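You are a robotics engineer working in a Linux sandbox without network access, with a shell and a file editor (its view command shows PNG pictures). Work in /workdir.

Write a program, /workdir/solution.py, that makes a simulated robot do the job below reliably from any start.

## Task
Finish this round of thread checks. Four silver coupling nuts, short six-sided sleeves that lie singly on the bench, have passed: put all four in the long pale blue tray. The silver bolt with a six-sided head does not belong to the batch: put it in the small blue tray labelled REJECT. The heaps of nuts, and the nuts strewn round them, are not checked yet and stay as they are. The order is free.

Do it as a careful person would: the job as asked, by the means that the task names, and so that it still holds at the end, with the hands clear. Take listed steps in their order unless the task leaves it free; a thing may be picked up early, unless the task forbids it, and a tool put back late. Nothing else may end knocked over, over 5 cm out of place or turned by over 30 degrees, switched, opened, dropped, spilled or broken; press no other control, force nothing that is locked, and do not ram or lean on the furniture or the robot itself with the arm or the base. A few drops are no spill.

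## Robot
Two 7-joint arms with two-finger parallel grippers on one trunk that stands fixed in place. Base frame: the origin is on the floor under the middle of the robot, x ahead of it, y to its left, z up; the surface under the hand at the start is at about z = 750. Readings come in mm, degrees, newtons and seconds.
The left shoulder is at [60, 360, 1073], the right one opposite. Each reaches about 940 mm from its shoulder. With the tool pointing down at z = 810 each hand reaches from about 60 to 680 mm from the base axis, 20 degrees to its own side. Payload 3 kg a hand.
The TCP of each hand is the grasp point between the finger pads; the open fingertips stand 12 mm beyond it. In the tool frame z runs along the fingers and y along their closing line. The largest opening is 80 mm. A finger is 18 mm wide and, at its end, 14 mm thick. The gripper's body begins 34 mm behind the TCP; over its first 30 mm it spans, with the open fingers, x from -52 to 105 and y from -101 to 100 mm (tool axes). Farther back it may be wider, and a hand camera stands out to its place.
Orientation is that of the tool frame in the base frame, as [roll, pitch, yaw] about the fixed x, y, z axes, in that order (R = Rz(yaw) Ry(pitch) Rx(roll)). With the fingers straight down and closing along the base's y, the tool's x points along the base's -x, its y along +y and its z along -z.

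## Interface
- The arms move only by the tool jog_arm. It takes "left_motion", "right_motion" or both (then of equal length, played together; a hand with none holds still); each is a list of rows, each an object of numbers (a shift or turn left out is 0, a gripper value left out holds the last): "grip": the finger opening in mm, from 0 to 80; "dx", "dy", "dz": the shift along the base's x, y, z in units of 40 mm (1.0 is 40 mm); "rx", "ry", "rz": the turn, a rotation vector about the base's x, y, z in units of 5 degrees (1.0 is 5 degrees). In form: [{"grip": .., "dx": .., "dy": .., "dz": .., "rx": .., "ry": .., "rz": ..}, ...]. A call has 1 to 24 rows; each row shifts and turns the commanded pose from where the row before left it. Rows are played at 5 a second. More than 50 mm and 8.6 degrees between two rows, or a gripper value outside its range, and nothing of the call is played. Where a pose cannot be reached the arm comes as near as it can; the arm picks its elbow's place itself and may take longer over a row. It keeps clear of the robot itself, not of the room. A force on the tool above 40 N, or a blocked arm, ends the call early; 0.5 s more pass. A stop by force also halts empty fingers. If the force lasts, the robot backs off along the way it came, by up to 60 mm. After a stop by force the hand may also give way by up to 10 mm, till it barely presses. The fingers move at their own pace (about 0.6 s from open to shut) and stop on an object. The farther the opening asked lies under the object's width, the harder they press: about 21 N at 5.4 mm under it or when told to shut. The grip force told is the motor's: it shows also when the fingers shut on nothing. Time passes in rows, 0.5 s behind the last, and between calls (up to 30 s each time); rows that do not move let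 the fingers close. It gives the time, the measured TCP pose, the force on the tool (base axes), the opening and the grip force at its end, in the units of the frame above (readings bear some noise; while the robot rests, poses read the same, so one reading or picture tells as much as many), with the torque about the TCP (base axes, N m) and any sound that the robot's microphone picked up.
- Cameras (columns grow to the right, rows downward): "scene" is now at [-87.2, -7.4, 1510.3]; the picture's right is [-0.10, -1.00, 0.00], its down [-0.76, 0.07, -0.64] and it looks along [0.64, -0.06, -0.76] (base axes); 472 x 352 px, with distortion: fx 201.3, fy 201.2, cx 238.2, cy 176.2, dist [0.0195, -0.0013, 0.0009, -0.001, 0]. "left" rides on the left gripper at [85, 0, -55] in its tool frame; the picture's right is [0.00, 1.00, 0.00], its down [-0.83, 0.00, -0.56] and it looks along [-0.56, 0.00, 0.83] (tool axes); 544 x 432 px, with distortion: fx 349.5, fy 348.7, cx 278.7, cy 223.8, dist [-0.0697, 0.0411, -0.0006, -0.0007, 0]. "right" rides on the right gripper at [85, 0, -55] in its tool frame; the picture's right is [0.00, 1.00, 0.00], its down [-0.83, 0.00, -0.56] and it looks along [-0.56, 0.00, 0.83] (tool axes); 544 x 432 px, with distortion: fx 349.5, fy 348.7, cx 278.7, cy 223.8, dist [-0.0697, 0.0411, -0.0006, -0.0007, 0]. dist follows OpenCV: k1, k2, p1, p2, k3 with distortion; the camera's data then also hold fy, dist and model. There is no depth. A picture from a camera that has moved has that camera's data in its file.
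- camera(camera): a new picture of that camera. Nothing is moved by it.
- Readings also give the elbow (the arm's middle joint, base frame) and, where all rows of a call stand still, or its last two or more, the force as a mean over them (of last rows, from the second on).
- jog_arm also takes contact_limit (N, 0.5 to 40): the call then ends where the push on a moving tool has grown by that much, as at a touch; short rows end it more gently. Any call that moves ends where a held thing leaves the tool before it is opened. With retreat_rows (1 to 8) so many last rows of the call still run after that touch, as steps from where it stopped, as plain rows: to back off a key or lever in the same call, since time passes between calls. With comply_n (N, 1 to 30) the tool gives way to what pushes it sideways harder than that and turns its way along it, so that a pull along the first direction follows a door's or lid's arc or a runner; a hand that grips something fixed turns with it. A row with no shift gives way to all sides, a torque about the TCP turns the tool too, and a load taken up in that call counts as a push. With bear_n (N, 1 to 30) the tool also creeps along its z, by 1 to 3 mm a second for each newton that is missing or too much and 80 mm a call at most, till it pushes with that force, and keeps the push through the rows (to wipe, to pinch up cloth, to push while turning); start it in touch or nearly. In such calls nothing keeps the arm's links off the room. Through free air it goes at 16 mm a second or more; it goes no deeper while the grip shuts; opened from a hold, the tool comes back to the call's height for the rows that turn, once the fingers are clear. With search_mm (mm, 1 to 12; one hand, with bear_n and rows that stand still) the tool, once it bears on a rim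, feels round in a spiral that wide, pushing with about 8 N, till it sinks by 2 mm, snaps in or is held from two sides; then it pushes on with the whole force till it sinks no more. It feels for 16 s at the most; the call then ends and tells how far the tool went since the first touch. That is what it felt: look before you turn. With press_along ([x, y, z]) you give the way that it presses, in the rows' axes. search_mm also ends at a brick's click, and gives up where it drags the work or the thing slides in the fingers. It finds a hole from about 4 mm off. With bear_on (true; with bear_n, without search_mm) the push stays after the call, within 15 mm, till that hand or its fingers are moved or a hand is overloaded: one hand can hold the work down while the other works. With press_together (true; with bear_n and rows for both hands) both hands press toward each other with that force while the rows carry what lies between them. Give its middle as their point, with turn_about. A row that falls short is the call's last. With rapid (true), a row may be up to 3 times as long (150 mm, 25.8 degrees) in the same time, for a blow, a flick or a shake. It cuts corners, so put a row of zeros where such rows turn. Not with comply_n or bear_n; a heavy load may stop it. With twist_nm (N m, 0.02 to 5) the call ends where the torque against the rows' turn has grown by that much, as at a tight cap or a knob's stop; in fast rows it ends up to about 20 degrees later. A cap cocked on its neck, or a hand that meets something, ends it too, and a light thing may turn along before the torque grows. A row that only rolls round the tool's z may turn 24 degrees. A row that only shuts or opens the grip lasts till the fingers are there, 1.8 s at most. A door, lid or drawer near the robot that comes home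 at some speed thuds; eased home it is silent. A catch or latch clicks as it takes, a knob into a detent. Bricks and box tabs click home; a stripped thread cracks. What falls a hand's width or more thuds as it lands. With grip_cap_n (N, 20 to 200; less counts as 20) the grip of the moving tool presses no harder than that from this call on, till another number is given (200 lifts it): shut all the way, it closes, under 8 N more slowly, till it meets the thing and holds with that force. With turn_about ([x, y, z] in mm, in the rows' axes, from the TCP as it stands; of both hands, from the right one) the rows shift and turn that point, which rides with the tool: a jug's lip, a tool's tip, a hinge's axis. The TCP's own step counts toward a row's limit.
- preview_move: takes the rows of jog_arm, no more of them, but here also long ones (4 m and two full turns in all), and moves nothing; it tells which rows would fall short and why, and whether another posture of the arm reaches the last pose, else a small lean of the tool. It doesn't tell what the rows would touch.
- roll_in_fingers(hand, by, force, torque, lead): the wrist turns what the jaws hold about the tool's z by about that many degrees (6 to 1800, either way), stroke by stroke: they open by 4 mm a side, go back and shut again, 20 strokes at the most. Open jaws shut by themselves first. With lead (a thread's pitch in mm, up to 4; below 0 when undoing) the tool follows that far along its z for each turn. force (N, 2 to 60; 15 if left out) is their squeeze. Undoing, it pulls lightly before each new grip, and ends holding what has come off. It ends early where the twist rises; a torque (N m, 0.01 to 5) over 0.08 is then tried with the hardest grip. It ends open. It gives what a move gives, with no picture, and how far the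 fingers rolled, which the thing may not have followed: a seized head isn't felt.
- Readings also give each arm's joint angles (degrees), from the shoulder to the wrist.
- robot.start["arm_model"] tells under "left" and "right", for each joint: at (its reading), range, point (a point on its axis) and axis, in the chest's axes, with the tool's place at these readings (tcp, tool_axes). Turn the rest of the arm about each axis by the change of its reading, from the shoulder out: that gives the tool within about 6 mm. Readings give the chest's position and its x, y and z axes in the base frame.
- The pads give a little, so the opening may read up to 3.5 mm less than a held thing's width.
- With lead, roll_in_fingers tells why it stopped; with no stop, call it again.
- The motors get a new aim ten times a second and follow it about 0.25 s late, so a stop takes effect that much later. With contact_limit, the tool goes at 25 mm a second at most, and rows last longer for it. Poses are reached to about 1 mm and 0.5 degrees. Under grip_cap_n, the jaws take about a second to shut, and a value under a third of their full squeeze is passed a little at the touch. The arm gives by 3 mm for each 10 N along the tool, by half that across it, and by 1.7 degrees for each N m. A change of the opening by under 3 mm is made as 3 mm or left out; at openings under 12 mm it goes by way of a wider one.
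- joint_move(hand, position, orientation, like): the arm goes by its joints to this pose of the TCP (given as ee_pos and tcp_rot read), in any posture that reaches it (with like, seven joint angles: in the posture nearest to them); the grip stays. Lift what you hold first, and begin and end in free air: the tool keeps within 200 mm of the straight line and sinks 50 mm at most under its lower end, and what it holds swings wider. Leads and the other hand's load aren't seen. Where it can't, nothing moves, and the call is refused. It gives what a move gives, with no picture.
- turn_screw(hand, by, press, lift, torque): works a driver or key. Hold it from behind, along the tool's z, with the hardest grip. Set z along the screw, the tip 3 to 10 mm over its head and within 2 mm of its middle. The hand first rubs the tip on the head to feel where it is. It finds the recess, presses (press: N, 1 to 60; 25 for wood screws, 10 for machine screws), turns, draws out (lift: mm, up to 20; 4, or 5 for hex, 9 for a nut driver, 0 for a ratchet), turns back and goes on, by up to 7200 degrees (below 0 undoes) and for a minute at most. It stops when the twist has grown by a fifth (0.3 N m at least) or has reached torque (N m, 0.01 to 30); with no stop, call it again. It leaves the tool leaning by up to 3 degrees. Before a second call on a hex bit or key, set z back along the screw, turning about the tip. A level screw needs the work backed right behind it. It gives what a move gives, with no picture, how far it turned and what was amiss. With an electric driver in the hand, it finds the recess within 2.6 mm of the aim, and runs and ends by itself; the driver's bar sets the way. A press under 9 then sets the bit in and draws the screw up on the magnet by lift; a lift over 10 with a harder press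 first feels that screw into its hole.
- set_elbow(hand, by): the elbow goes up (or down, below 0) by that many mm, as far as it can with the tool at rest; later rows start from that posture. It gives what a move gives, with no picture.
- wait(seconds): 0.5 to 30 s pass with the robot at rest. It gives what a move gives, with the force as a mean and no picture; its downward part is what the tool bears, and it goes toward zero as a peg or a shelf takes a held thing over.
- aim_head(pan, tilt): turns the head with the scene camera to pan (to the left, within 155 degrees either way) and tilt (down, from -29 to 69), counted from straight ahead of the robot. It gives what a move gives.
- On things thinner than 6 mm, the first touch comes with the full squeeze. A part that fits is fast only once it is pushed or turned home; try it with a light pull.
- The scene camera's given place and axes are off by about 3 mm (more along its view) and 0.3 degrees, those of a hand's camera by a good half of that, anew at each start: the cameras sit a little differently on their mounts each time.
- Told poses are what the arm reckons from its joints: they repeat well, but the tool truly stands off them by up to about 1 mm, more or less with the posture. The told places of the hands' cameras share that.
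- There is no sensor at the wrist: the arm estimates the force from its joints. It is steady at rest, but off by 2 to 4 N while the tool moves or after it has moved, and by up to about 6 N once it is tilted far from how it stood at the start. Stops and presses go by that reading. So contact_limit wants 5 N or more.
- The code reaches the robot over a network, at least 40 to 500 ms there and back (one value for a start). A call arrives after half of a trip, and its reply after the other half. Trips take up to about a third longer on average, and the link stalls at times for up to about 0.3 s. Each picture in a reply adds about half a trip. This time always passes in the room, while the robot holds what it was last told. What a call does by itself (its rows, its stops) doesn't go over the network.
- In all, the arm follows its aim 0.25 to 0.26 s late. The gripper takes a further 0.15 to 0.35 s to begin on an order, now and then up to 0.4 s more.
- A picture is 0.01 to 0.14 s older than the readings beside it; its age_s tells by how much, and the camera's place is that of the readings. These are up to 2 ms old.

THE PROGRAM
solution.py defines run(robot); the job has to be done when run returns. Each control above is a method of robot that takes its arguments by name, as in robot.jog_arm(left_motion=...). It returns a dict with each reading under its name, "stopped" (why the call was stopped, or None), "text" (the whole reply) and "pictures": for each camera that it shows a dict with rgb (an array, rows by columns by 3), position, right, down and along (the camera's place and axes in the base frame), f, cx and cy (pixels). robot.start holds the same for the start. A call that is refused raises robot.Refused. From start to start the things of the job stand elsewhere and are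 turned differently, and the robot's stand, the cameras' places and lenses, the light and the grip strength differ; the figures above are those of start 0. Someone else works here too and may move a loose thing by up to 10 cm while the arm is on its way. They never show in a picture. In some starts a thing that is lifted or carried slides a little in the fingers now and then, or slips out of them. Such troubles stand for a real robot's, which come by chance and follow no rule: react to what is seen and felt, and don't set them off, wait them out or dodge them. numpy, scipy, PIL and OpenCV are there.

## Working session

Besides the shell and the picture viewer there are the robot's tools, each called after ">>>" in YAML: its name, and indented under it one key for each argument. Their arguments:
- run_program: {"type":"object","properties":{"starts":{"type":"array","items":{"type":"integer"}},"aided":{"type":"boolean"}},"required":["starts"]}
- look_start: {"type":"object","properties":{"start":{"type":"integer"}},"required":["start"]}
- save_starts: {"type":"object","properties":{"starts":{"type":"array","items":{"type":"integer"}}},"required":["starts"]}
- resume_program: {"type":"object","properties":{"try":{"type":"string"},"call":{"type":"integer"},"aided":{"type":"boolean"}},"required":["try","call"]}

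Start 0 reads:
time_s: 0.0
left_ee_pos: [536.4, 212.3, 1080.5]
left_tcp_rot: [180.0, -0.1, 180.0]
left_ft_force: [0.0, 0.0, 0.0]
left_torque: [0.0, 0.0, 0.0]
left_width: 79.9
left_grip_force: 0.1
left_joint angles: [10.2, -8.7, 6.8, 127.1, 1.2, 61.6, 16.4]
left_elbow: [91.0, 345.0, 1398.1]
right_ee_pos: [556.0, -259.7, 1085.2]
right_tcp_rot: [-180.0, 0.0, -180.0]
right_ft_force: [0.0, 0.0, 0.0]
right_torque: [0.0, 0.0, 0.0]
right_width: 79.9
right_grip_force: 0.1
right_joint angles: [6.1, -7.7, 5.2, 125.4, 0.8, 62.4, 10.8]
right_elbow: [97.9, -347.9, 1396.9]
chest position: [0.0, 0.2, 1073.0]
chest axes: [[1.0, 0.0, 0.0], [0.0, 1.0, 0.0], [0.0, 0.0, 1.0]]
head pan, tilt: [-5.5, 49.9]
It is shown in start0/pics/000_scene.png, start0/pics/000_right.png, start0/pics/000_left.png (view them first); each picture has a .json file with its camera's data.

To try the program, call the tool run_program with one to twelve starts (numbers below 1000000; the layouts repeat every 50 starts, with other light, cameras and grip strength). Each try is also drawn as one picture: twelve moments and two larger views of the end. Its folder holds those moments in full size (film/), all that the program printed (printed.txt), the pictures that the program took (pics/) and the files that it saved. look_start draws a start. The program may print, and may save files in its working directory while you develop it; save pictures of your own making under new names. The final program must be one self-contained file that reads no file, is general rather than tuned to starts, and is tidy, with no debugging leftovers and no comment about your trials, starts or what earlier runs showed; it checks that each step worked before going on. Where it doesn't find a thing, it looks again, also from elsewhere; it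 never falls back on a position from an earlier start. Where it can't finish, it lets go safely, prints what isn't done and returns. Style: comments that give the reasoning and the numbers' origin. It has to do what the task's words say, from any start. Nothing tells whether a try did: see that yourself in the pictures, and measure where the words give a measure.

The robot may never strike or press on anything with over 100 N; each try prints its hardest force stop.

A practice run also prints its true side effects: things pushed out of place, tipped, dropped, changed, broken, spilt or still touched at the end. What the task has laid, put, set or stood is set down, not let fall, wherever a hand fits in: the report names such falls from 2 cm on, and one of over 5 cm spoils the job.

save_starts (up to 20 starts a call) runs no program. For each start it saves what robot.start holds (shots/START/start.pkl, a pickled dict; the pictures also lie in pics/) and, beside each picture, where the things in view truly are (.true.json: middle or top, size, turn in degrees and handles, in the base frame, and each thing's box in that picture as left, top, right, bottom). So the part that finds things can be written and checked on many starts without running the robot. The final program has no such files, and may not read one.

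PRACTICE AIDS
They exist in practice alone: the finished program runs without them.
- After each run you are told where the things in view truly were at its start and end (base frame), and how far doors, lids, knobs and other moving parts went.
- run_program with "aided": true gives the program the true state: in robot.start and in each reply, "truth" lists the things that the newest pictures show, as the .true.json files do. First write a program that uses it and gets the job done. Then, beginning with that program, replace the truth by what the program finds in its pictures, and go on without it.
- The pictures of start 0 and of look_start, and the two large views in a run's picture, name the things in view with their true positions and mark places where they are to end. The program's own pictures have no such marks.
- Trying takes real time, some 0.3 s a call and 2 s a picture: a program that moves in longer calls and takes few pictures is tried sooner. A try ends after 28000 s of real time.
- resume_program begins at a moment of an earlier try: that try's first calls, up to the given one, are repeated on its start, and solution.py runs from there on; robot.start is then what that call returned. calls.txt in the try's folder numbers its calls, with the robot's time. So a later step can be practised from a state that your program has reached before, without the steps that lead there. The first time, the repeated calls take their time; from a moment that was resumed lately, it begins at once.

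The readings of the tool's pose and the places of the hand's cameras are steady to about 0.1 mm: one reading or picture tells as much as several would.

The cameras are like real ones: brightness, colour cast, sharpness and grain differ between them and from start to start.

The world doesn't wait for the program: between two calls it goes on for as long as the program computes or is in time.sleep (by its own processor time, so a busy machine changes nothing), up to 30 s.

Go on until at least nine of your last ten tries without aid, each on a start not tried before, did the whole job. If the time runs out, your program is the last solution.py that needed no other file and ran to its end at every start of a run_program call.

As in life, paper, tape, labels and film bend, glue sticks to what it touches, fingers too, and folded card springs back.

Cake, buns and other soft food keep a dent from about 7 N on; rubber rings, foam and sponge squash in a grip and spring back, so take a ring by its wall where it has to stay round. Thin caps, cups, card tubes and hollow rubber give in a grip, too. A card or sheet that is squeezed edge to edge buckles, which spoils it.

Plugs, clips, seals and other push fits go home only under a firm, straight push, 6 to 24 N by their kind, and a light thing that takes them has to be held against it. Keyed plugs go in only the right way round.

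```bash
cd /workdir && ls -laR . | head -50 && cat start0/pics/*.json
```

```text
.:
total 16
drwxr-xr-x  4 agent agent 4096 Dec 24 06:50 .
drwxr-xr-x 22 root  root  4096 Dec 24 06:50 ..
drwxr-xr-x  2 agent agent 4096 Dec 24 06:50 pics
drwxr-xr-x  3 agent agent 4096 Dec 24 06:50 start0

./pics:
total 8
drwxr-xr-x 2 agent agent 4096 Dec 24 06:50 .
drwxr-xr-x 4 agent agent 4096 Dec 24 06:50 ..

./start0:
total 12
drwxr-xr-x 3 agent agent 4096 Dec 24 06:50 .
drwxr-xr-x 4 agent agent 4096 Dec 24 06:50 ..
drwxr-xr-x 2 agent agent 4096 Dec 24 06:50 pics

./start0/pics:
total 916
drwxr-xr-x 2 agent agent   4096 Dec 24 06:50 .
drwxr-xr-x 3 agent agent   4096 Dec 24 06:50 ..
-rw-r--r-- 1 agent agent    270 Jan  1  1970 000_left.json
-rw-r--r-- 1 agent agent 331755 Jan  1  1970 000_left.png
-rw-r--r-- 1 agent agent    274 Jan  1  1970 000_right.json
-rw-r--r-- 1 agent agent 344177 Jan  1  1970 000_right.png
-rw-r--r-- 1 agent agent    274 Jan  1  1970 000_scene.json
-rw-r--r-- 1 agent agent 234259 Jan  1  1970 000_scene.png
{"position": [450.6, 211.6, 1136.1], "right": [-0.0013, 1.0, 0.0], "down": [0.8279, 0.0011, 0.5609], "along": [0.5609, 0.0008, -0.8279], "f": 349.5, "cx": 278.7, "cy": 223.8, "fy": 348.7, "dist": [-0.0697, 0.0411, -0.0006, -0.0007, 0], "model": "radial", "age_s": 0.122}{"position": [469.5, -260.2, 1141.2], "right": [-0.001, 1.0, -0.0001], "down": [0.8271, 0.0008, 0.5621], "along": [0.5621, 0.0005, -0.8271], "f": 349.5, "cx": 278.7, "cy": 223.8, "fy": 348.7, "dist": [-0.0697, 0.0411, -0.0006, -0.0007, 0], "model": "radial", "age_s": 0.117}{"position": [-87.2, -7.4, 1510.3], "right": [-0.0951, -0.9955, 0.0], "down": [-0.7609, 0.0727, -0.6447], "along": [0.6418, -0.0613, -0.7644], "f": 201.3, "cx": 238.2, "cy": 176.2, "fy": 201.2, "dist": [0.0195, -0.0013, 0.0009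, -0.001, 0], "model": "radial", "age_s": 0.131}
```

View /workdir/start0/pics/000_scene.png

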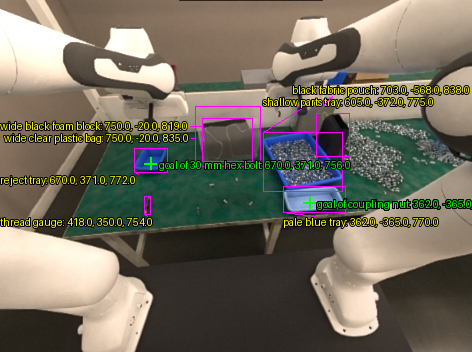

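View /workdir/start0/pics/000_right.png

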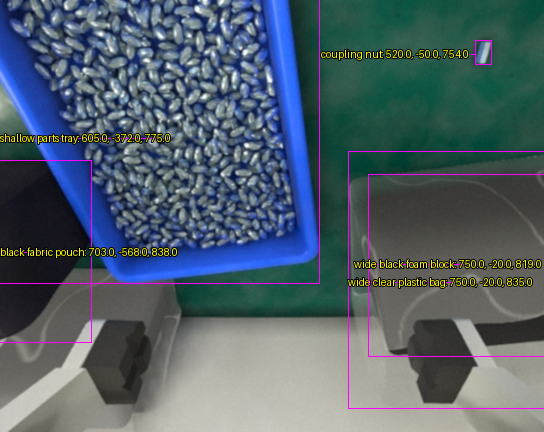

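View /workdir/start0/pics/000_left.png

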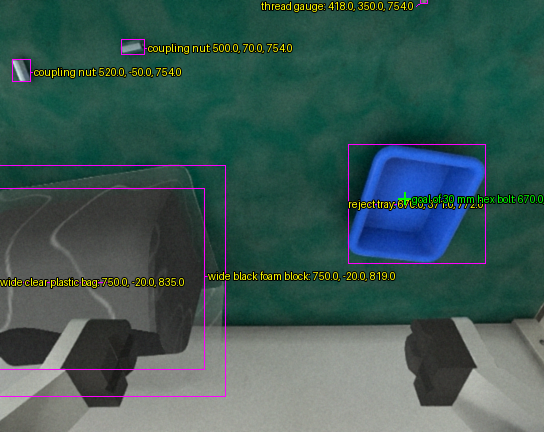

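>>> save_starts:
  starts: [0,1,2,3,4,5,6,7,8,9,10,11,12,13,14,15,16,17,18,19]

```text
shots/0: start.pkl, pics/000_scene.true.json, pics/000_right.true.json, pics/000_left.true.json
shots/1: start.pkl, pics/000_scene.true.json, pics/000_right.true.json, pics/000_left.true.json
shots/2: start.pkl, pics/000_scene.true.json, pics/000_right.true.json, pics/000_left.true.json
shots/3: start.pkl, pics/000_scene.true.json, pics/000_right.true.json, pics/000_left.true.json
shots/4: start.pkl, pics/000_scene.true.json, pics/000_right.true.json, pics/000_left.true.json
shots/5: start.pkl, pics/000_scene.true.json, pics/000_right.true.json, pics/000_left.true.json
shots/6: start.pkl, pics/000_scene.true.json, pics/000_right.true.json, pics/000_left.true.json
shots/7: start.pkl, pics/000_scene.true.json, pics/000_right.true.json, pics/000_left.true.json
shots/8: start.pkl, pics/000_scene.true.json, pics/000_right.true.json, pics/000_left.true.json
shots/9: start.pkl, pics/000_scene.true.json, pics/000_right.true.json, pics/000_left.true.json
shots/10: start.pkl, pics/000_scene.true.json, pics/000_right.true.json, pics/000_left.true.json
shots/11: start.pkl, pics/000_scene.true.json, pics/000_right.true.json, pics/000_left.true.json
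shots/12: start.pkl, pics/000_scene.true.json, pics/000_right.true.json, pics/000_left.true.json
shots/13: start.pkl, pics/000_scene.true.json, pics/000_right.true.json, pics/000_left.true.json
shots/14: start.pkl, pics/000_scene.true.json, pics/000_right.true.json, pics/000_left.true.json
shots/15: start.pkl, pics/000_scene.true.json, pics/000_right.true.json, pics/000_left.true.json
shots/16: start.pkl, pics/000_scene.true.json, pics/000_right.true.json, pics/000_left.true.json
shots/17: start.pkl, pics/000_scene.true.json, pics/000_right.true.json, pics/000_left.true.json
shots/18: start.pkl, pics/000_scene.true.json, pics/000_right.true.json, pics/000_left.true.json
shots/19: start.pkl, pics/000_scene.true.json, pics/000_right.true.json, pics/000_left.true.json
```

>>> look_start:
  start: 1

```text
time_s: 0.0
left_ee_pos: [566.4, 405.6, 1022.1]
left_tcp_rot: [180.0, 0.0, 180.0]
left_ft_force: [0.0, 0.0, 0.0]
left_torque: [0.0, 0.0, 0.0]
left_width: 79.9
left_grip_force: 0.1
left_joint angles: [-6.3, -3.4, 1.1, 130.2, 0.1, 53.2, -5.2]
left_elbow: [123.9, 365.0, 1393.1]
right_ee_pos: [529.3, -95.5, 1080.9]
right_tcp_rot: [180.0, 0.0, 180.0]
right_ft_force: [0.0, 0.0, 0.0]
right_torque: [0.0, 0.0, 0.0]
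right_width: 79.9
right_grip_force: 0.0
right_joint angles: [22.1, -1.9, 7.3, 119.4, 0.3, 62.5, 29.2]
right_elbow: [122.2, -323.9, 1392.0]
chest position: [0.1, -0.0, 1073.0]
chest axes: [[1.0, 0.0, 0.0], [0.0, 1.0, 0.0], [0.0, 0.0, 1.0]]
head pan, tilt: [5.5, 52.9]
pictures: runs/002_start1/pics/000_scene.png, runs/002_start1/pics/000_right.png, runs/002_start1/pics/000_left.png
```

```bash
cd /workdir && ls -R shots/0 && cat shots/0/pics/000_scene.true.json && echo && cat shots/0/pics/000_left.true.json && python3 -c "
import pickle
s=pickle.load(open('shots/0/start.pkl','rb'))
for k,v in s.items():
    if k=='pictures':
        for c,p in v.items(): print(c,{a:(b if a!='rgb' else b.shape) for a,b in p.items()})
    else: print(k,repr(v))
"; nproc; free -g; python3 -V; pip list 2>/dev/null
```

```text
shots/0:
pics
start.pkl

shots/0/pics:
000_left.json
000_left.png
000_left.true.json
000_right.json
000_right.png
000_right.true.json
000_scene.json
000_scene.png
000_scene.true.json
{"time_s": 0.0, "things": [{"name": "coupling nut", "centre": [520.0, -50.0, 754.0], "size": [10.0, 9.0, 20.0], "yaw": -90.0, "tilt": 90, "foot_top_z": [750.0, 759.0]}, {"name": "pale blue tray", "centre": [362.0, -365.0, 770.0], "size": [241.0, 108.0, 40.0], "yaw": -90.0, "tilt": 0, "foot_top_z": [750.0, 790.0], "box": [283, 186, 345, 212]}, {"name": "coupling nut", "centre": [500.0, 70.0, 754.0], "size": [10.0, 9.0, 20.0], "yaw": 10.0, "tilt": 90, "foot_top_z": [750.0, 759.0]}, {"name": "reject tray", "centre": [670.0, 371.0, 772.0], "size": [126.0, 146.0, 45.0], "yaw": 82.0, "tilt": 0, "foot_top_z": [750.0, 795.0], "box": [134, 148, 167, 172]}, {"name": "shallow parts tray", "centre": [605.0, -372.0, 775.0], "size": [359.0, 279.0, 50.0], "yaw": 9.0, "tilt": 0, "foot_top_z": [750.0, 800.0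], "box": [263, 132, 342, 191]}, {"name": "thread gauge", "centre": [418.0, 350.0, 754.0], "size": [10.0, 9.0, 89.0], "yaw": -90.0, "tilt": 90, "foot_top_z": [750.0, 759.0], "box": [144, 196, 150, 214]}, {"name": "wide clear plastic bag", "centre": [750.0, -20.0, 835.0], "corners": [[872.0, -144.0, 837.0], [835.0, 136.0, 865.0], [629.0, 103.0, 808.0], [664.0, -177.0, 865.0]], "top_z": 958.0, "box": [195, 106, 260, 166]}, {"name": "wide black foam block", "centre": [750.0, -20.0, 819.0], "size": [235.0, 160.0, 135.0], "yaw": -82.0, "tilt": 0, "foot_top_z": [752.0, 887.0], "box": [202, 118, 252, 161]}, {"name": "black fabric pouch", "centre": [703.0, -568.0, 838.0], "corners": [[769.0, -607.0, 872.0], [768.0, -529.0, 811.0], [640.0, -527.0, 872.0], [641.0, -608.0, 841.0]], "top_z": 934.0, "box": [316, 113, 349, 156]}]}
{"time_s": 0.0, "things": [{"name": "coupling nut", "centre": [520.0, -50.0, 754.0], "size": [10.0, 9.0, 20.0], "yaw": -90.0, "tilt": 90, "foot_top_z": [750.0, 759.0], "box": [12, 59, 30, 81]}, {"name": "pale blue tray", "centre": [362.0, -365.0, 770.0], "size": [241.0, 108.0, 40.0], "yaw": -90.0, "tilt": 0, "foot_top_z": [750.0, 790.0]}, {"name": "coupling nut", "centre": [500.0, 70.0, 754.0], "size": [10.0, 9.0, 20.0], "yaw": 10.0, "tilt": 90, "foot_top_z": [750.0, 759.0], "box": [121, 39, 144, 54]}, {"name": "reject tray", "centre": [670.0, 371.0, 772.0], "size": [126.0, 146.0, 45.0], "yaw": 82.0, "tilt": 0, "foot_top_z": [750.0, 795.0], "box": [348, 144, 485, 263]}, {"name": "shallow parts tray", "centre": [605.0, -372.0, 775.0], "size": [359.0, 279.0, 50.0], "yaw": 9.0, "tilt": 0, "foot_top_z": [750.0, 800.0]}, {"name": "thread gauge", "centre": [418.0, 350.0, 754.0], "size": [10.0, 9.0, 89.0], "yaw": -90.0, "tilt": 90, "foot_top_z": [750.0, 759.0], "box":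 [420, -1, 427, 3]}, {"name": "wide clear plastic bag", "centre": [750.0, -20.0, 835.0], "corners": [[872.0, -144.0, 837.0], [835.0, 136.0, 865.0], [629.0, 103.0, 808.0], [664.0, -177.0, 865.0]], "top_z": 958.0, "box": [-3, 165, 225, 396]}, {"name": "wide black foam block", "centre": [750.0, -20.0, 819.0], "size": [235.0, 160.0, 135.0], "yaw": -82.0, "tilt": 0, "foot_top_z": [752.0, 887.0], "box": [-3, 188, 204, 369]}, {"name": "black fabric pouch", "centre": [703.0, -568.0, 838.0], "corners": [[769.0, -607.0, 872.0], [768.0, -529.0, 811.0], [640.0, -527.0, 872.0], [641.0, -608.0, 841.0]], "top_z": 934.0}]}stopped None
text 'time_s: 0.0\nleft_ee_pos: [536.4, 212.3, 1080.5]\nleft_tcp_rot: [180.0, -0.1, 180.0]\nleft_ft_force: [0.0, 0.0, 0.0]\nleft_torque: [0.0, 0.0, 0.0]\nleft_width: 79.9\nleft_grip_force: 0.1\nleft_joint angles: [10.2, -8.7, 6.8, 127.1, 1.2, 61.6, 16.4]\nleft_elbow: [91.0, 345.0, 1398.1]\nright_ee_pos: [556.0, -259.7, 1085.2]\nright_tcp_rot: [-180.0, 0.0, -180.0]\nright_ft_force: [0.0, 0.0, 0.0]\nright_torque: [0.0, 0.0, 0.0]\nright_width: 79.9\nright_grip_force: 0.1\nright_joint angles: [6.1, -7.7, 5.2, 125.4, 0.8, 62.4, 10.8]\nright_elbow: [97.9, -347.9, 1396.9]\nchest position: [0.0, 0.2, 1073.0]\nchest axes: [[1.0, 0.0, 0.0], [0.0, 1.0, 0.0], [0.0, 0.0, 1.0]]\nhead pan, tilt: [-5.5, 49.9]'
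time_s 0.0
left_ee_pos [536.4, 212.3, 1080.5]
left_tcp_rot [180.0, -0.1, 180.0]
left_ft_force [0.0, 0.0, 0.0]
left_torque [0.0, 0.0, 0.0]
left_width 79.9
left_grip_force 0.1
left_joint angles [10.2, -8.7, 6.8, 127.1, 1.2, 61.6, 16.4]
left_elbow [91.0, 345.0, 1398.1]
right_ee_pos [556.0, -259.7, 1085.2]
right_tcp_rot [-180.0, 0.0, -180.0]
right_ft_force [0.0, 0.0, 0.0]
right_torque [0.0, 0.0, 0.0]
right_width 79.9
right_grip_force 0.1
right_joint angles [6.1, -7.7, 5.2, 125.4, 0.8, 62.4, 10.8]
right_elbow [97.9, -347.9, 1396.9]
chest position [0.0, 0.2, 1073.0]
chest axes [[1.0, 0.0, 0.0], [0.0, 1.0, 0.0], [0.0, 0.0, 1.0]]
head pan, tilt [-5.5, 49.9]
scene {'position': array([ -87.2,   -7.4, 1510.3]), 'right': array([-0.0951, -0.9955,  0.    ]), 'down': array([-0.7609,  0.0727, -0.6447]), 'along': array([ 0.6418, -0.0613, -0.7644]), 'f': 201.3, 'cx': 238.2, 'cy': 176.2, 'fy': 201.2, 'dist': array([ 0.0195, -0.0013,  0.0009, -0.001 ,  0.    ]), 'model': 'radial', 'age_s': 0.131, 'rgb': (352, 472, 3)}
right {'position': array([ 469.5, -260.2, 1141.2]), 'right': array([-1.e-03,  1.e+00, -1.e-04]), 'down': array([8.271e-01, 8.000e-04, 5.621e-01]), 'along': array([ 5.621e-01,  5.000e-04, -8.271e-01]), 'f': 349.5, 'cx': 278.7, 'cy': 223.8, 'fy': 348.7, 'dist': array([-0.0697,  0.0411, -0.0006, -0.0007,  0.    ]), 'model': 'radial', 'age_s': 0.117, 'rgb': (432, 544, 3)}
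left {'position': array([ 450.6,  211.6, 1136.1]), 'right': array([-0.0013,  1.    ,  0.    ]), 'down': array([0.8279, 0.0011, 0.5609]), 'along': array([ 5.609e-01,  8.000e-04, -8.279e-01]), 'f': 349.5, 'cx': 278.7, 'cy': 223.8, 'fy': 348.7, 'dist': array([-0.0697,  0.0411, -0.0006, -0.0007,  0.    ]), 'model': 'radial', 'age_s': 0.122, 'rgb': (432, 544, 3)}
arm_model {'left': {'at': [10.19, -8.69, 6.78, 127.07, 1.17, 61.64, 16.36], 'range': [[-164.0, 164.0], [-99.0, 99.0], [-164.0, 164.0], [6.0, 174.0], [-164.0, 164.0], [-33.0, 179.0], [-209.0, 119.0]], 'point': [[60.0, 360.0, 0.0], [60.0, 360.0, 0.0], [13.0, 368.4, 312.4], [91.0, 344.5, 324.7], [452.3, 236.9, 214.4], [452.3, 236.9, 214.4], [536.6, 212.2, 107.3]], 'axis': [[0.0, 0.0, -1.0], [0.1769, 0.9842, 0.0], [0.1487, -0.0267, -0.9885], [0.2905, 0.9567, 0.0178], [-0.8438, 0.2473, 0.4762], [0.2812, 0.9597, -0.0001], [0.0013, -0.0003, 1.0]], 'slides': [False, False, False, False, False, False, False], 'tcp': [536.4, 212.2, 7.3], 'tool_axes': [[-1.0, -0.0004, 0.0013], [-0.0004, 1.0, 0.0003], [-0.0013, 0.0003, -1.0]]}, 'right': {'at': [6.06, -7.74, 5.19, 125.36, 0.79, 62.37, 10.84], 'range': [[-164.0, 164.0], [-99.0, 99.0], [-164.0, 164.0], [6.0, 174.0], [-164.0, 164.0], [-33.0, 179.0], [-209.0, 119.0]], 'point': [[60.0, -360.0, 0.0], [60.0, -360.0, 0.0], [17.7, -364.5, 313.1], [97.8, -348.5, 324.2], [469.3, -276.2, 219.1], [469.3, -276.2, 219.1], [555.7, -259.6, 112.1]], 'axis': [[0.0, 0.0, 1.0], [-0.1056, 0.9944, 0.0], [-0.134, -0.0142, 0.9909], [-0.1944, 0.9809, -0.0122], [0.8701, 0.1666, -0.4639], [-0.1881, 0.9822, 0.0], [-0.0002, 0.0, -1.0]], 'slides': [False, False, False, False, False, False, False], 'tcp': [555.7, -259.6, 12.1], 'tool_axes': [[-1.0, 0.0001, 0.0002], [0.0001, 1.0, 0.0], [-0.0002, 0.0, -1.0]]}}
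2
               total        used        free      shared  buff/cache   available
Mem:               3           0           3           0           0           3
Swap:              0           0           0
Python 3.13.15
```

>>> save_starts:
  starts: [20,21,22,23,24,25,26,27,28,29]

```text
shots/20: start.pkl, pics/000_scene.true.json, pics/000_right.true.json, pics/000_left.true.json
shots/21: start.pkl, pics/000_scene.true.json, pics/000_right.true.json, pics/000_left.true.json
shots/22: start.pkl, pics/000_scene.true.json, pics/000_right.true.json, pics/000_left.true.json
shots/23: start.pkl, pics/000_scene.true.json, pics/000_right.true.json, pics/000_left.true.json
shots/24: start.pkl, pics/000_scene.true.json, pics/000_right.true.json, pics/000_left.true.json
shots/25: start.pkl, pics/000_scene.true.json, pics/000_right.true.json, pics/000_left.true.json
shots/26: start.pkl, pics/000_scene.true.json, pics/000_right.true.json, pics/000_left.true.json
shots/27: start.pkl, pics/000_scene.true.json, pics/000_right.true.json, pics/000_left.true.json
shots/28: start.pkl, pics/000_scene.true.json, pics/000_right.true.json, pics/000_left.true.json
shots/29: start.pkl, pics/000_scene.true.json, pics/000_right.true.json, pics/000_left.true.json
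```

```bash
cd /workdir && mkdir -p dev && cat > dev/mont.py <<'E'
import pickle,sys,cv2,numpy as np
def mont(ims,cols):
    while len(ims)%cols: ims.append(np.zeros_like(ims[0]))
    return np.vstack([np.hstack(ims[i:i+cols]) for i in range(0,len(ims),cols)])
if __name__=='__main__':
    ims=[]
    for s in map(int,sys.argv[2:]):
        p=pickle.load(open(f'shots/{s}/start.pkl','rb'))['pictures']['scene']
        im=cv2.resize(p['rgb'][:,:,::-1],None,fx=2,fy=2,interpolation=cv2.INTER_CUBIC)
        cv2.putText(im,str(s),(10,30),0,1,(0,255,255),2)
        ims.append(im)
    cv2.imwrite(sys.argv[1],mont(ims,2))
E
python3 dev/mont.py dev/m.png 0 1 2 3
python3 - <<'E'
import json,glob,pickle
for s in range(20):
    T={}
    for c in ['scene','left','right']:
        for t in json.load(open(f'shots/{s}/pics/000_{c}.true.json'))['things']:
            T[(t['name'],tuple(t['centre']))]=t
    st=pickle.load(open(f'shots/{s}/start.pkl','rb'))
    print(s,st['left_ee_pos'],st['right_ee_pos'],st['head pan, tilt'],st['pictures']['scene']['position'])
    for k in sorted(T):
        t=T[k]
        if 'bag' in k[0]: continue
        print('    ',k,t.get('size'),t.get('yaw'),t.get('tilt'),t.get('foot_top_z'))
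E
```

```text
0 [536.4, 212.3, 1080.5] [556.0, -259.7, 1085.2] [-5.5, 49.9] [ -87.2   -7.4 1510.3]
     ('black fabric pouch', (703.0, -568.0, 838.0)) None None None None
     ('coupling nut', (500.0, 70.0, 754.0)) [10.0, 9.0, 20.0] 10.0 90 [750.0, 759.0]
     ('coupling nut', (520.0, -50.0, 754.0)) [10.0, 9.0, 20.0] -90.0 90 [750.0, 759.0]
     ('pale blue tray', (362.0, -365.0, 770.0)) [241.0, 108.0, 40.0] -90.0 0 [750.0, 790.0]
     ('reject tray', (670.0, 371.0, 772.0)) [126.0, 146.0, 45.0] 82.0 0 [750.0, 795.0]
     ('shallow parts tray', (605.0, -372.0, 775.0)) [359.0, 279.0, 50.0] 9.0 0 [750.0, 800.0]
     ('thread gauge', (418.0, 350.0, 754.0)) [10.0, 9.0, 89.0] -90.0 90 [750.0, 759.0]
     ('wide black foam block', (750.0, -20.0, 819.0)) [235.0, 160.0, 135.0] -82.0 0 [752.0, 887.0]
1 [566.4, 405.6, 1022.1] [529.3, -95.5, 1080.9] [5.5, 52.9] [ -90.1    7.  1506.3]
     ('coupling nut', (450.0, 170.0, 754.0)) [10.0, 9.0, 20.0] 10.0 90 [750.0, 759.0]
     ('coupling nut', (470.0, 50.0, 754.0)) [10.0, 9.0, 20.0] -90.0 90 [750.0, 759.0]
     ('pale blue tray', (312.0, -265.0, 770.0)) [241.0, 108.0, 40.0] -90.0 0 [750.0, 790.0]
     ('reject tray', (631.0, 411.0, 772.0)) [126.0, 146.0, 45.0] -178.0 0 [750.0, 795.0]
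     ('shallow parts tray', (555.0, -272.0, 775.0)) [359.0, 279.0, 50.0] 9.0 0 [750.0, 800.0]
     ('thread gauge', (368.0, 450.0, 754.0)) [10.0, 9.0, 89.0] -90.0 90 [750.0, 759.0]
     ('wide black foam block', (700.0, 80.0, 819.0)) [235.0, 160.0, 135.0] -82.0 0 [752.0, 887.0]
2 [444.4, 338.9, 1055.7] [689.7, -112.9, 1100.9] [-5.0, 63.8] [-102.1   -5.4 1493.2]
     ('coupling nut', (450.0, 120.0, 754.0)) [10.0, 9.0, 20.0] 10.0 90 [750.0, 759.0]
     ('pale blue tray', (312.0, -315.0, 770.0)) [241.0, 108.0, 40.0] -90.0 0 [750.0, 790.0]
     ('reject tray', (540.0, 465.0, 772.0)) [126.0, 146.0, 45.0] -165.0 0 [750.0, 795.0]
     ('shallow parts tray', (555.0, -322.0, 775.0)) [359.0, 279.0, 50.0] 9.0 0 [750.0, 800.0]
     ('thread gauge', (368.0, 400.0, 754.0)) [10.0, 9.0, 89.0] -90.0 90 [750.0, 759.0]
     ('wide black foam block', (700.0, 30.0, 819.0)) [235.0, 160.0, 135.0] -82.0 0 [752.0, 887.0]
3 [517.1, 307.8, 1015.4] [541.2, -196.0, 1041.3] [-7.2, 48.0] [ -85.8   -9.8 1512.9]
     ('black fabric pouch', (703.0, -518.0, 838.0)) None None None None
     ('coupling nut', (500.0, 120.0, 754.0)) [10.0, 9.0, 20.0] 10.0 90 [750.0, 759.0]
     ('coupling nut', (520.0, 0.0, 754.0)) [10.0, 9.0, 20.0] -90.0 90 [750.0, 759.0]
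     ('pale blue tray', (362.0, -315.0, 770.0)) [241.0, 108.0, 40.0] -90.0 0 [750.0, 790.0]
     ('reject tray', (690.0, 355.0, 772.0)) [126.0, 146.0, 45.0] -81.0 0 [750.0, 795.0]
     ('shallow parts tray', (605.0, -322.0, 775.0)) [359.0, 279.0, 50.0] 9.0 0 [750.0, 800.0]
     ('thread gauge', (419.0, 400.0, 754.0)) [10.0, 9.0, 89.0] -90.0 90 [750.0, 759.0]
     ('wide black foam block', (750.0, 30.0, 819.0)) [235.0, 160.0, 135.0] -82.0 0 [752.0, 887.0]
4 [561.1, 328.5, 1110.0] [406.7, -54.9, 1056.3] [-3.7, 45.1] [ -82.9   -5.3 1516.9]
     ('30 mm hex bolt', (413.0, 229.0, 754.0)) [10.0, 12.0, 34.0] -90.0 94 [745.0, 763.0]
     ('coupling nut', (430.0, 0.0, 754.0)) [10.0, 9.0, 20.0] 50.0 90 [750.0, 759.0]
     ('coupling nut', (450.0, 110.0, 754.0)) [10.0, 9.0, 20.0] -50.0 90 [750.0, 759.0]
     ('coupling nut', (550.0, 170.0, 754.0)) [10.0, 9.0, 20.0] 10.0 90 [750.0, 759.0]
     ('coupling nut', (570.0, 50.0, 754.0)) [10.0, 9.0, 20.0] -90.0 90 [750.0, 759.0]
     ('pale blue tray', (412.0, -265.0, 770.0)) [241.0, 108.0, 40.0] -90.0 0 [750.0, 790.0]
     ('reject tray', (618.0, 384.0, 772.0)) [126.0, 146.0, 45.0] 146.0 0 [750.0, 795.0]
     ('shallow parts tray', (655.0, -272.0, 775.0)) [359.0, 279.0, 50.0] 9.0 0 [750.0, 800.0]
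     ('thread gauge', (469.0, 450.0, 754.0)) [10.0, 9.0, 89.0] -90.0 90 [750.0, 759.0]
5 [568.9, 395.6, 1016.5] [536.2, -158.2, 1007.2] [-3.1, 47.4] [ -84.8   -4.4 1513.7]
     ('black fabric pouch', (703.0, -518.0, 838.0)) None None None None
     ('coupling nut', (520.0, 0.0, 754.0)) [10.0, 9.0, 20.0] -90.0 90 [750.0, 759.0]
     ('pale blue tray', (362.0, -315.0, 770.0)) [241.0, 108.0, 40.0] -90.0 0 [750.0, 790.0]
     ('reject tray', (617.0, 469.0, 772.0)) [126.0, 146.0, 45.0] -11.0 0 [750.0, 795.0]
     ('shallow parts tray', (605.0, -322.0, 775.0)) [359.0, 279.0, 50.0] 9.0 0 [750.0, 800.0]
     ('thread gauge', (419.0, 400.0, 754.0)) [10.0, 9.0, 89.0] -90.0 90 [750.0, 759.0]
     ('wide black foam block', (750.0, 30.0, 819.0)) [235.0, 160.0, 135.0] -82.0 0 [752.0, 887.0]
6 [480.5, 228.7, 1089.2] [507.8, -200.0, 1072.2] [-4.8, 56.4] [ -93.6   -5.9 1501.8]
     ('30 mm hex bolt', (413.0, 179.0, 754.0)) [10.0, 12.0, 34.0] -90.0 94 [745.0, 763.0]
     ('coupling nut', (430.0, -50.0, 754.0)) [10.0, 9.0, 20.0] 50.0 90 [750.0, 759.0]
     ('coupling nut', (450.0, 60.0, 754.0)) [10.0, 9.0, 20.0] -50.0 90 [750.0, 759.0]
     ('coupling nut', (550.0, 120.0, 754.0)) [10.0, 9.0, 20.0] 10.0 90 [750.0, 759.0]
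     ('coupling nut', (570.0, 0.0, 754.0)) [10.0, 9.0, 20.0] -90.0 90 [750.0, 759.0]
     ('pale blue tray', (412.0, -315.0, 770.0)) [241.0, 108.0, 40.0] -90.0 0 [750.0, 790.0]
     ('reject tray', (578.0, 269.0, 772.0)) [126.0, 146.0, 45.0] 120.0 0 [750.0, 795.0]
     ('shallow parts tray', (655.0, -322.0, 775.0)) [359.0, 279.0, 50.0] 9.0 0 [750.0, 800.0]
     ('thread gauge', (469.0, 400.0, 754.0)) [10.0, 9.0, 89.0] -90.0 90 [750.0, 759.0]
     ('wide black foam block', (800.0, 30.0, 819.0)) [235.0, 160.0, 135.0] -82.0 0 [752.0, 887.0]
7 [565.3, 358.9, 1029.1] [503.9, -208.7, 1094.6] [-6.8, 46.0] [ -84.1   -9.4 1515.6]
     ('coupling nut', (430.0, -50.0, 754.0)) [10.0, 9.0, 20.0] 50.0 90 [750.0, 759.0]
     ('coupling nut', (450.0, 60.0, 754.0)) [10.0, 9.0, 20.0] -50.0 90 [750.0, 759.0]
     ('coupling nut', (550.0, 120.0, 754.0)) [10.0, 9.0, 20.0] 10.0 90 [750.0, 759.0]
     ('coupling nut', (570.0, 0.0, 754.0)) [10.0, 9.0, 20.0] -90.0 90 [750.0, 759.0]
     ('pale blue tray', (412.0, -315.0, 770.0)) [241.0, 108.0, 40.0] -90.0 0 [750.0, 790.0]
     ('reject tray', (670.0, 370.0, 772.0)) [126.0, 146.0, 45.0] -3.0 0 [750.0, 795.0]
     ('shallow parts tray', (655.0, -322.0, 775.0)) [359.0, 279.0, 50.0] 9.0 0 [750.0, 800.0]
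     ('thread gauge', (469.0, 400.0, 754.0)) [10.0, 9.0, 89.0] -90.0 90 [750.0, 759.0]
8 [576.2, 159.4, 1102.3] [575.7, -262.2, 1060.3] [-13.6, 55.6] [ -94.5  -16.8 1502.9]
     ('black fabric pouch', (653.0, -568.0, 838.0)) None None None None
     ('narrow black foam block', (817.0, -525.0, 849.0)) [176.0, 68.0, 195.0] -90.0 0 [752.0, 947.0]
     ('pale blue tray', (312.0, -365.0, 770.0)) [241.0, 108.0, 40.0] -90.0 0 [750.0, 790.0]
     ('reject tray', (320.0, 226.0, 772.0)) [126.0, 146.0, 45.0] -95.0 0 [750.0, 795.0]
     ('shallow parts tray', (555.0, -372.0, 775.0)) [359.0, 279.0, 50.0] 9.0 0 [750.0, 800.0]
     ('thread gauge', (369.0, 350.0, 754.0)) [10.0, 9.0, 89.0] -90.0 90 [750.0, 759.0]
     ('wide black foam block', (700.0, -20.0, 819.0)) [235.0, 160.0, 135.0] -82.0 0 [752.0, 887.0]
9 [532.8, 359.7, 1098.6] [491.9, -183.6, 1024.1] [5.6, 58.6] [ -96.2    6.6 1499.2]
     ('black fabric pouch', (703.0, -518.0, 838.0)) None None None None
     ('coupling nut', (500.0, 120.0, 754.0)) [10.0, 9.0, 20.0] 10.0 90 [750.0, 759.0]
     ('coupling nut', (520.0, 0.0, 754.0)) [10.0, 9.0, 20.0] -90.0 90 [750.0, 759.0]
     ('pale blue tray', (362.0, -315.0, 770.0)) [241.0, 108.0, 40.0] -90.0 0 [750.0, 790.0]
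     ('reject tray', (402.0, 288.0, 772.0)) [126.0, 146.0, 45.0] -111.0 0 [750.0, 795.0]
     ('shallow parts tray', (605.0, -322.0, 775.0)) [359.0, 279.0, 50.0] 9.0 0 [750.0, 800.0]
     ('thread gauge', (418.0, 400.0, 754.0)) [10.0, 9.0, 89.0] -90.0 90 [750.0, 759.0]
     ('wide black foam block', (750.0, 30.0, 819.0)) [235.0, 160.0, 135.0] -82.0 0 [752.0, 887.0]
10 [535.0, 248.4, 1070.6] [604.4, -152.5, 1090.6] [-1.5, 57.4] [ -94.6   -1.9 1500.6]
     ('coupling nut', (500.0, 120.0, 754.0)) [10.0, 9.0, 20.0] 10.0 90 [750.0, 759.0]
     ('coupling nut', (520.0, 0.0, 754.0)) [10.0, 9.0, 20.0] -90.0 90 [750.0, 759.0]
     ('pale blue tray', (362.0, -315.0, 770.0)) [241.0, 108.0, 40.0] -90.0 0 [750.0, 790.0]
     ('reject tray', (683.0, 347.0, 772.0)) [126.0, 146.0, 45.0] 62.0 0 [750.0, 795.0]
     ('shallow parts tray', (605.0, -322.0, 775.0)) [359.0, 279.0, 50.0] 9.0 0 [750.0, 800.0]
     ('thread gauge', (418.0, 400.0, 754.0)) [10.0, 9.0, 89.0] -90.0 90 [750.0, 759.0]
     ('wide black foam block', (750.0, 30.0, 819.0)) [235.0, 160.0, 135.0] -82.0 0 [752.0, 887.0]
11 [452.2, 297.4, 1072.9] [629.8, -131.4, 1070.6] [-1.2, 43.0] [ -81.2   -1.7 1519.9]
     ('30 mm hex bolt', (363.0, 179.0, 754.0)) [10.0, 12.0, 34.0] -90.0 94 [745.0, 763.0]
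     ('coupling nut', (400.0, 60.0, 754.0)) [10.0, 9.0, 20.0] -50.0 90 [750.0, 759.0]
     ('coupling nut', (500.0, 120.0, 754.0)) [10.0, 9.0, 20.0] 10.0 90 [750.0, 759.0]
     ('coupling nut', (520.0, 0.0, 754.0)) [10.0, 9.0, 20.0] -90.0 90 [750.0, 759.0]
     ('pale blue tray', (362.0, -315.0, 770.0)) [241.0, 108.0, 40.0] -90.0 0 [750.0, 790.0]
     ('reject tray', (675.0, 335.0, 772.0)) [126.0, 146.0, 45.0] -179.0 0 [750.0, 795.0]
     ('shallow parts tray', (605.0, -322.0, 775.0)) [359.0, 279.0, 50.0] 9.0 0 [750.0, 800.0]
     ('thread gauge', (419.0, 400.0, 754.0)) [10.0, 9.0, 89.0] -90.0 90 [750.0, 759.0]
     ('wide black foam block', (750.0, 30.0, 819.0)) [235.0, 160.0, 135.0] -82.0 0 [752.0, 887.0]
12 [549.9, 340.5, 1081.9] [525.6, -165.5, 1075.9] [-9.8, 45.8] [ -84.5  -13.8 1515.9]
     ('coupling nut', (450.0, 60.0, 754.0)) [10.0, 9.0, 20.0] -50.0 90 [750.0, 759.0]
     ('coupling nut', (550.0, 120.0, 754.0)) [10.0, 9.0, 20.0] 10.0 90 [750.0, 759.0]
     ('coupling nut', (570.0, 0.0, 754.0)) [10.0, 9.0, 20.0] -90.0 90 [750.0, 759.0]
     ('pale blue tray', (412.0, -315.0, 770.0)) [241.0, 108.0, 40.0] -90.0 0 [750.0, 790.0]
     ('reject tray', (690.0, 321.0, 772.0)) [126.0, 146.0, 45.0] 74.0 0 [750.0, 795.0]
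     ('shallow parts tray', (655.0, -322.0, 775.0)) [359.0, 279.0, 50.0] 9.0 0 [750.0, 800.0]
     ('thread gauge', (469.0, 400.0, 754.0)) [10.0, 9.0, 89.0] -90.0 90 [750.0, 759.0]
     ('wide black foam block', (800.0, 30.0, 819.0)) [235.0, 160.0, 135.0] -82.0 0 [752.0, 887.0]
13 [516.8, 296.1, 1038.1] [665.3, -159.2, 1074.1] [-7.7, 57.8] [ -95.5   -9.2 1500.2]
     ('black fabric pouch', (703.0, -468.0, 838.0)) None None None None
     ('coupling nut', (500.0, 170.0, 754.0)) [10.0, 9.0, 20.0] 10.0 90 [750.0, 759.0]
     ('coupling nut', (520.0, 50.0, 754.0)) [10.0, 9.0, 20.0] -90.0 90 [750.0, 759.0]
     ('narrow black foam block', (867.0, -425.0, 849.0)) [176.0, 68.0, 195.0] -90.0 0 [752.0, 947.0]
     ('pale blue tray', (362.0, -265.0, 770.0)) [241.0, 108.0, 40.0] -90.0 0 [750.0, 790.0]
     ('reject tray', (532.0, 280.0, 772.0)) [126.0, 146.0, 45.0] -106.0 0 [750.0, 795.0]
     ('shallow parts tray', (605.0, -272.0, 775.0)) [359.0, 279.0, 50.0] 9.0 0 [750.0, 800.0]
     ('thread gauge', (419.0, 450.0, 754.0)) [10.0, 9.0, 89.0] -90.0 90 [750.0, 759.0]
     ('wide black foam block', (750.0, 80.0, 819.0)) [235.0, 160.0, 135.0] -82.0 0 [752.0, 887.0]
14 [565.4, 246.4, 1046.8] [550.4, -231.5, 1099.4] [-8.0, 45.8] [ -84.1  -11.1 1515.9]
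     ('coupling nut', (500.0, 70.0, 754.0)) [10.0, 9.0, 20.0] 10.0 90 [750.0, 759.0]
     ('coupling nut', (520.0, -50.0, 754.0)) [10.0, 9.0, 20.0] -90.0 90 [750.0, 759.0]
     ('pale blue tray', (362.0, -365.0, 770.0)) [241.0, 108.0, 40.0] -90.0 0 [750.0, 790.0]
     ('reject tray', (723.0, 260.0, 772.0)) [126.0, 146.0, 45.0] -79.0 0 [750.0, 795.0]
     ('shallow parts tray', (605.0, -372.0, 775.0)) [359.0, 279.0, 50.0] 9.0 0 [750.0, 800.0]
     ('thread gauge', (419.0, 350.0, 754.0)) [10.0, 9.0, 89.0] -90.0 90 [750.0, 759.0]
     ('wide black foam block', (750.0, -20.0, 819.0)) [235.0, 160.0, 135.0] -82.0 0 [752.0, 887.0]
15 [495.6, 440.6, 1080.2] [538.5, -115.8, 1010.1] [9.3, 47.1] [ -85.5   12.8 1514.2]
     ('black fabric pouch', (703.0, -468.0, 838.0)) None None None None
     ('coupling nut', (500.0, 170.0, 754.0)) [10.0, 9.0, 20.0] 10.0 90 [750.0, 759.0]
     ('coupling nut', (520.0, 50.0, 754.0)) [10.0, 9.0, 20.0] -90.0 90 [750.0, 759.0]
     ('pale blue tray', (362.0, -265.0, 770.0)) [241.0, 108.0, 40.0] -90.0 0 [750.0, 790.0]
     ('reject tray', (673.0, 453.0, 772.0)) [126.0, 146.0, 45.0] 128.0 0 [750.0, 795.0]
     ('shallow parts tray', (605.0, -272.0, 775.0)) [359.0, 279.0, 50.0] 9.0 0 [750.0, 800.0]
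     ('thread gauge', (419.0, 450.0, 754.0)) [10.0, 9.0, 89.0] -90.0 90 [750.0, 759.0]
     ('wide black foam block', (750.0, 80.0, 819.0)) [235.0, 160.0, 135.0] -82.0 0 [752.0, 887.0]
16 [452.5, 330.0, 1082.4] [406.0, -58.9, 1059.9] [-1.2, 45.4] [ -83.    -1.7 1516.5]
     ('30 mm hex bolt', (413.0, 229.0, 754.0)) [10.0, 12.0, 34.0] -90.0 94 [745.0, 763.0]
     ('coupling nut', (430.0, 0.0, 754.0)) [10.0, 9.0, 20.0] 50.0 90 [750.0, 759.0]
     ('coupling nut', (450.0, 110.0, 754.0)) [10.0, 9.0, 20.0] -50.0 90 [750.0, 759.0]
     ('coupling nut', (550.0, 170.0, 754.0)) [10.0, 9.0, 20.0] 10.0 90 [750.0, 759.0]
     ('coupling nut', (570.0, 50.0, 754.0)) [10.0, 9.0, 20.0] -90.0 90 [750.0, 759.0]
     ('pale blue tray', (412.0, -265.0, 770.0)) [241.0, 108.0, 40.0] -90.0 0 [750.0, 790.0]
     ('reject tray', (669.0, 488.0, 772.0)) [126.0, 146.0, 45.0] 70.0 0 [750.0, 795.0]
     ('shallow parts tray', (655.0, -272.0, 775.0)) [359.0, 279.0, 50.0] 9.0 0 [750.0, 800.0]
     ('thread gauge', (468.0, 450.0, 754.0)) [10.0, 9.0, 89.0] -90.0 90 [750.0, 759.0]
17 [526.5, 227.4, 1101.8] [661.7, -209.6, 1026.7] [-6.3, 50.1] [ -87.5   -8.4 1510.1]
     ('black fabric pouch', (753.0, -568.0, 838.0)) None None None None
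     ('coupling nut', (450.0, 10.0, 754.0)) [10.0, 9.0, 20.0] -50.0 90 [750.0, 759.0]
     ('coupling nut', (550.0, 70.0, 754.0)) [10.0, 9.0, 20.0] 10.0 90 [750.0, 759.0]
     ('coupling nut', (570.0, -50.0, 754.0)) [10.0, 9.0, 20.0] -90.0 90 [750.0, 759.0]
     ('narrow black foam block', (917.0, -525.0, 849.0)) [176.0, 68.0, 195.0] -90.0 0 [752.0, 947.0]
     ('pale blue tray', (412.0, -365.0, 770.0)) [241.0, 108.0, 40.0] -90.0 0 [750.0, 790.0]
     ('reject tray', (697.0, 359.0, 772.0)) [126.0, 146.0, 45.0] 34.0 0 [750.0, 795.0]
     ('shallow parts tray', (655.0, -372.0, 775.0)) [359.0, 279.0, 50.0] 9.0 0 [750.0, 800.0]
     ('thread gauge', (469.0, 350.0, 754.0)) [10.0, 9.0, 89.0] -90.0 90 [750.0, 759.0]
     ('wide black foam block', (800.0, -20.0, 819.0)) [235.0, 160.0, 135.0] -82.0 0 [752.0, 887.0]
18 [426.9, 333.0, 1039.8] [524.2, -89.7, 1007.2] [1.6, 55.3] [ -92.3    2.1 1503.2]
     ('30 mm hex bolt', (363.0, 229.0, 754.0)) [10.0, 12.0, 34.0] -90.0 94 [745.0, 763.0]
     ('coupling nut', (400.0, 110.0, 754.0)) [10.0, 9.0, 20.0] -50.0 90 [750.0, 759.0]
     ('coupling nut', (500.0, 170.0, 754.0)) [10.0, 9.0, 20.0] 10.0 90 [750.0, 759.0]
     ('coupling nut', (520.0, 50.0, 754.0)) [10.0, 9.0, 20.0] -90.0 90 [750.0, 759.0]
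     ('pale blue tray', (362.0, -265.0, 770.0)) [241.0, 108.0, 40.0] -90.0 0 [750.0, 790.0]
     ('reject tray', (585.0, 466.0, 772.0)) [126.0, 146.0, 45.0] -127.0 0 [750.0, 795.0]
     ('shallow parts tray', (605.0, -272.0, 775.0)) [359.0, 279.0, 50.0] 9.0 0 [750.0, 800.0]
     ('thread gauge', (419.0, 450.0, 754.0)) [10.0, 9.0, 89.0] -90.0 90 [750.0, 759.0]
     ('wide black foam block', (750.0, 80.0, 819.0)) [235.0, 160.0, 135.0] -82.0 0 [752.0, 887.0]
19 [466.5, 266.7, 1060.6] [673.3, -108.0, 1061.8] [-2.4, 55.4] [ -92.4   -3.1 1503.1]
     ('black fabric pouch', (703.0, -468.0, 838.0)) None None None None
     ('coupling nut', (400.0, 110.0, 754.0)) [10.0, 9.0, 20.0] -50.0 90 [750.0, 759.0]
     ('coupling nut', (500.0, 170.0, 754.0)) [10.0, 9.0, 20.0] 10.0 90 [750.0, 759.0]
     ('coupling nut', (520.0, 50.0, 754.0)) [10.0, 9.0, 20.0] -90.0 90 [750.0, 759.0]
     ('narrow black foam block', (867.0, -425.0, 849.0)) [176.0, 68.0, 195.0] -90.0 0 [752.0, 947.0]
     ('pale blue tray', (362.0, -265.0, 770.0)) [241.0, 108.0, 40.0] -90.0 0 [750.0, 790.0]
     ('reject tray', (523.0, 316.0, 772.0)) [126.0, 146.0, 45.0] -164.0 0 [750.0, 795.0]
     ('shallow parts tray', (605.0, -272.0, 775.0)) [359.0, 279.0, 50.0] 9.0 0 [750.0, 800.0]
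     ('thread gauge', (418.0, 450.0, 754.0)) [10.0, 9.0, 89.0] -90.0 90 [750.0, 759.0]
     ('wide black foam block', (750.0, 80.0, 819.0)) [235.0, 160.0, 135.0] -82.0 0 [752.0, 887.0]
```

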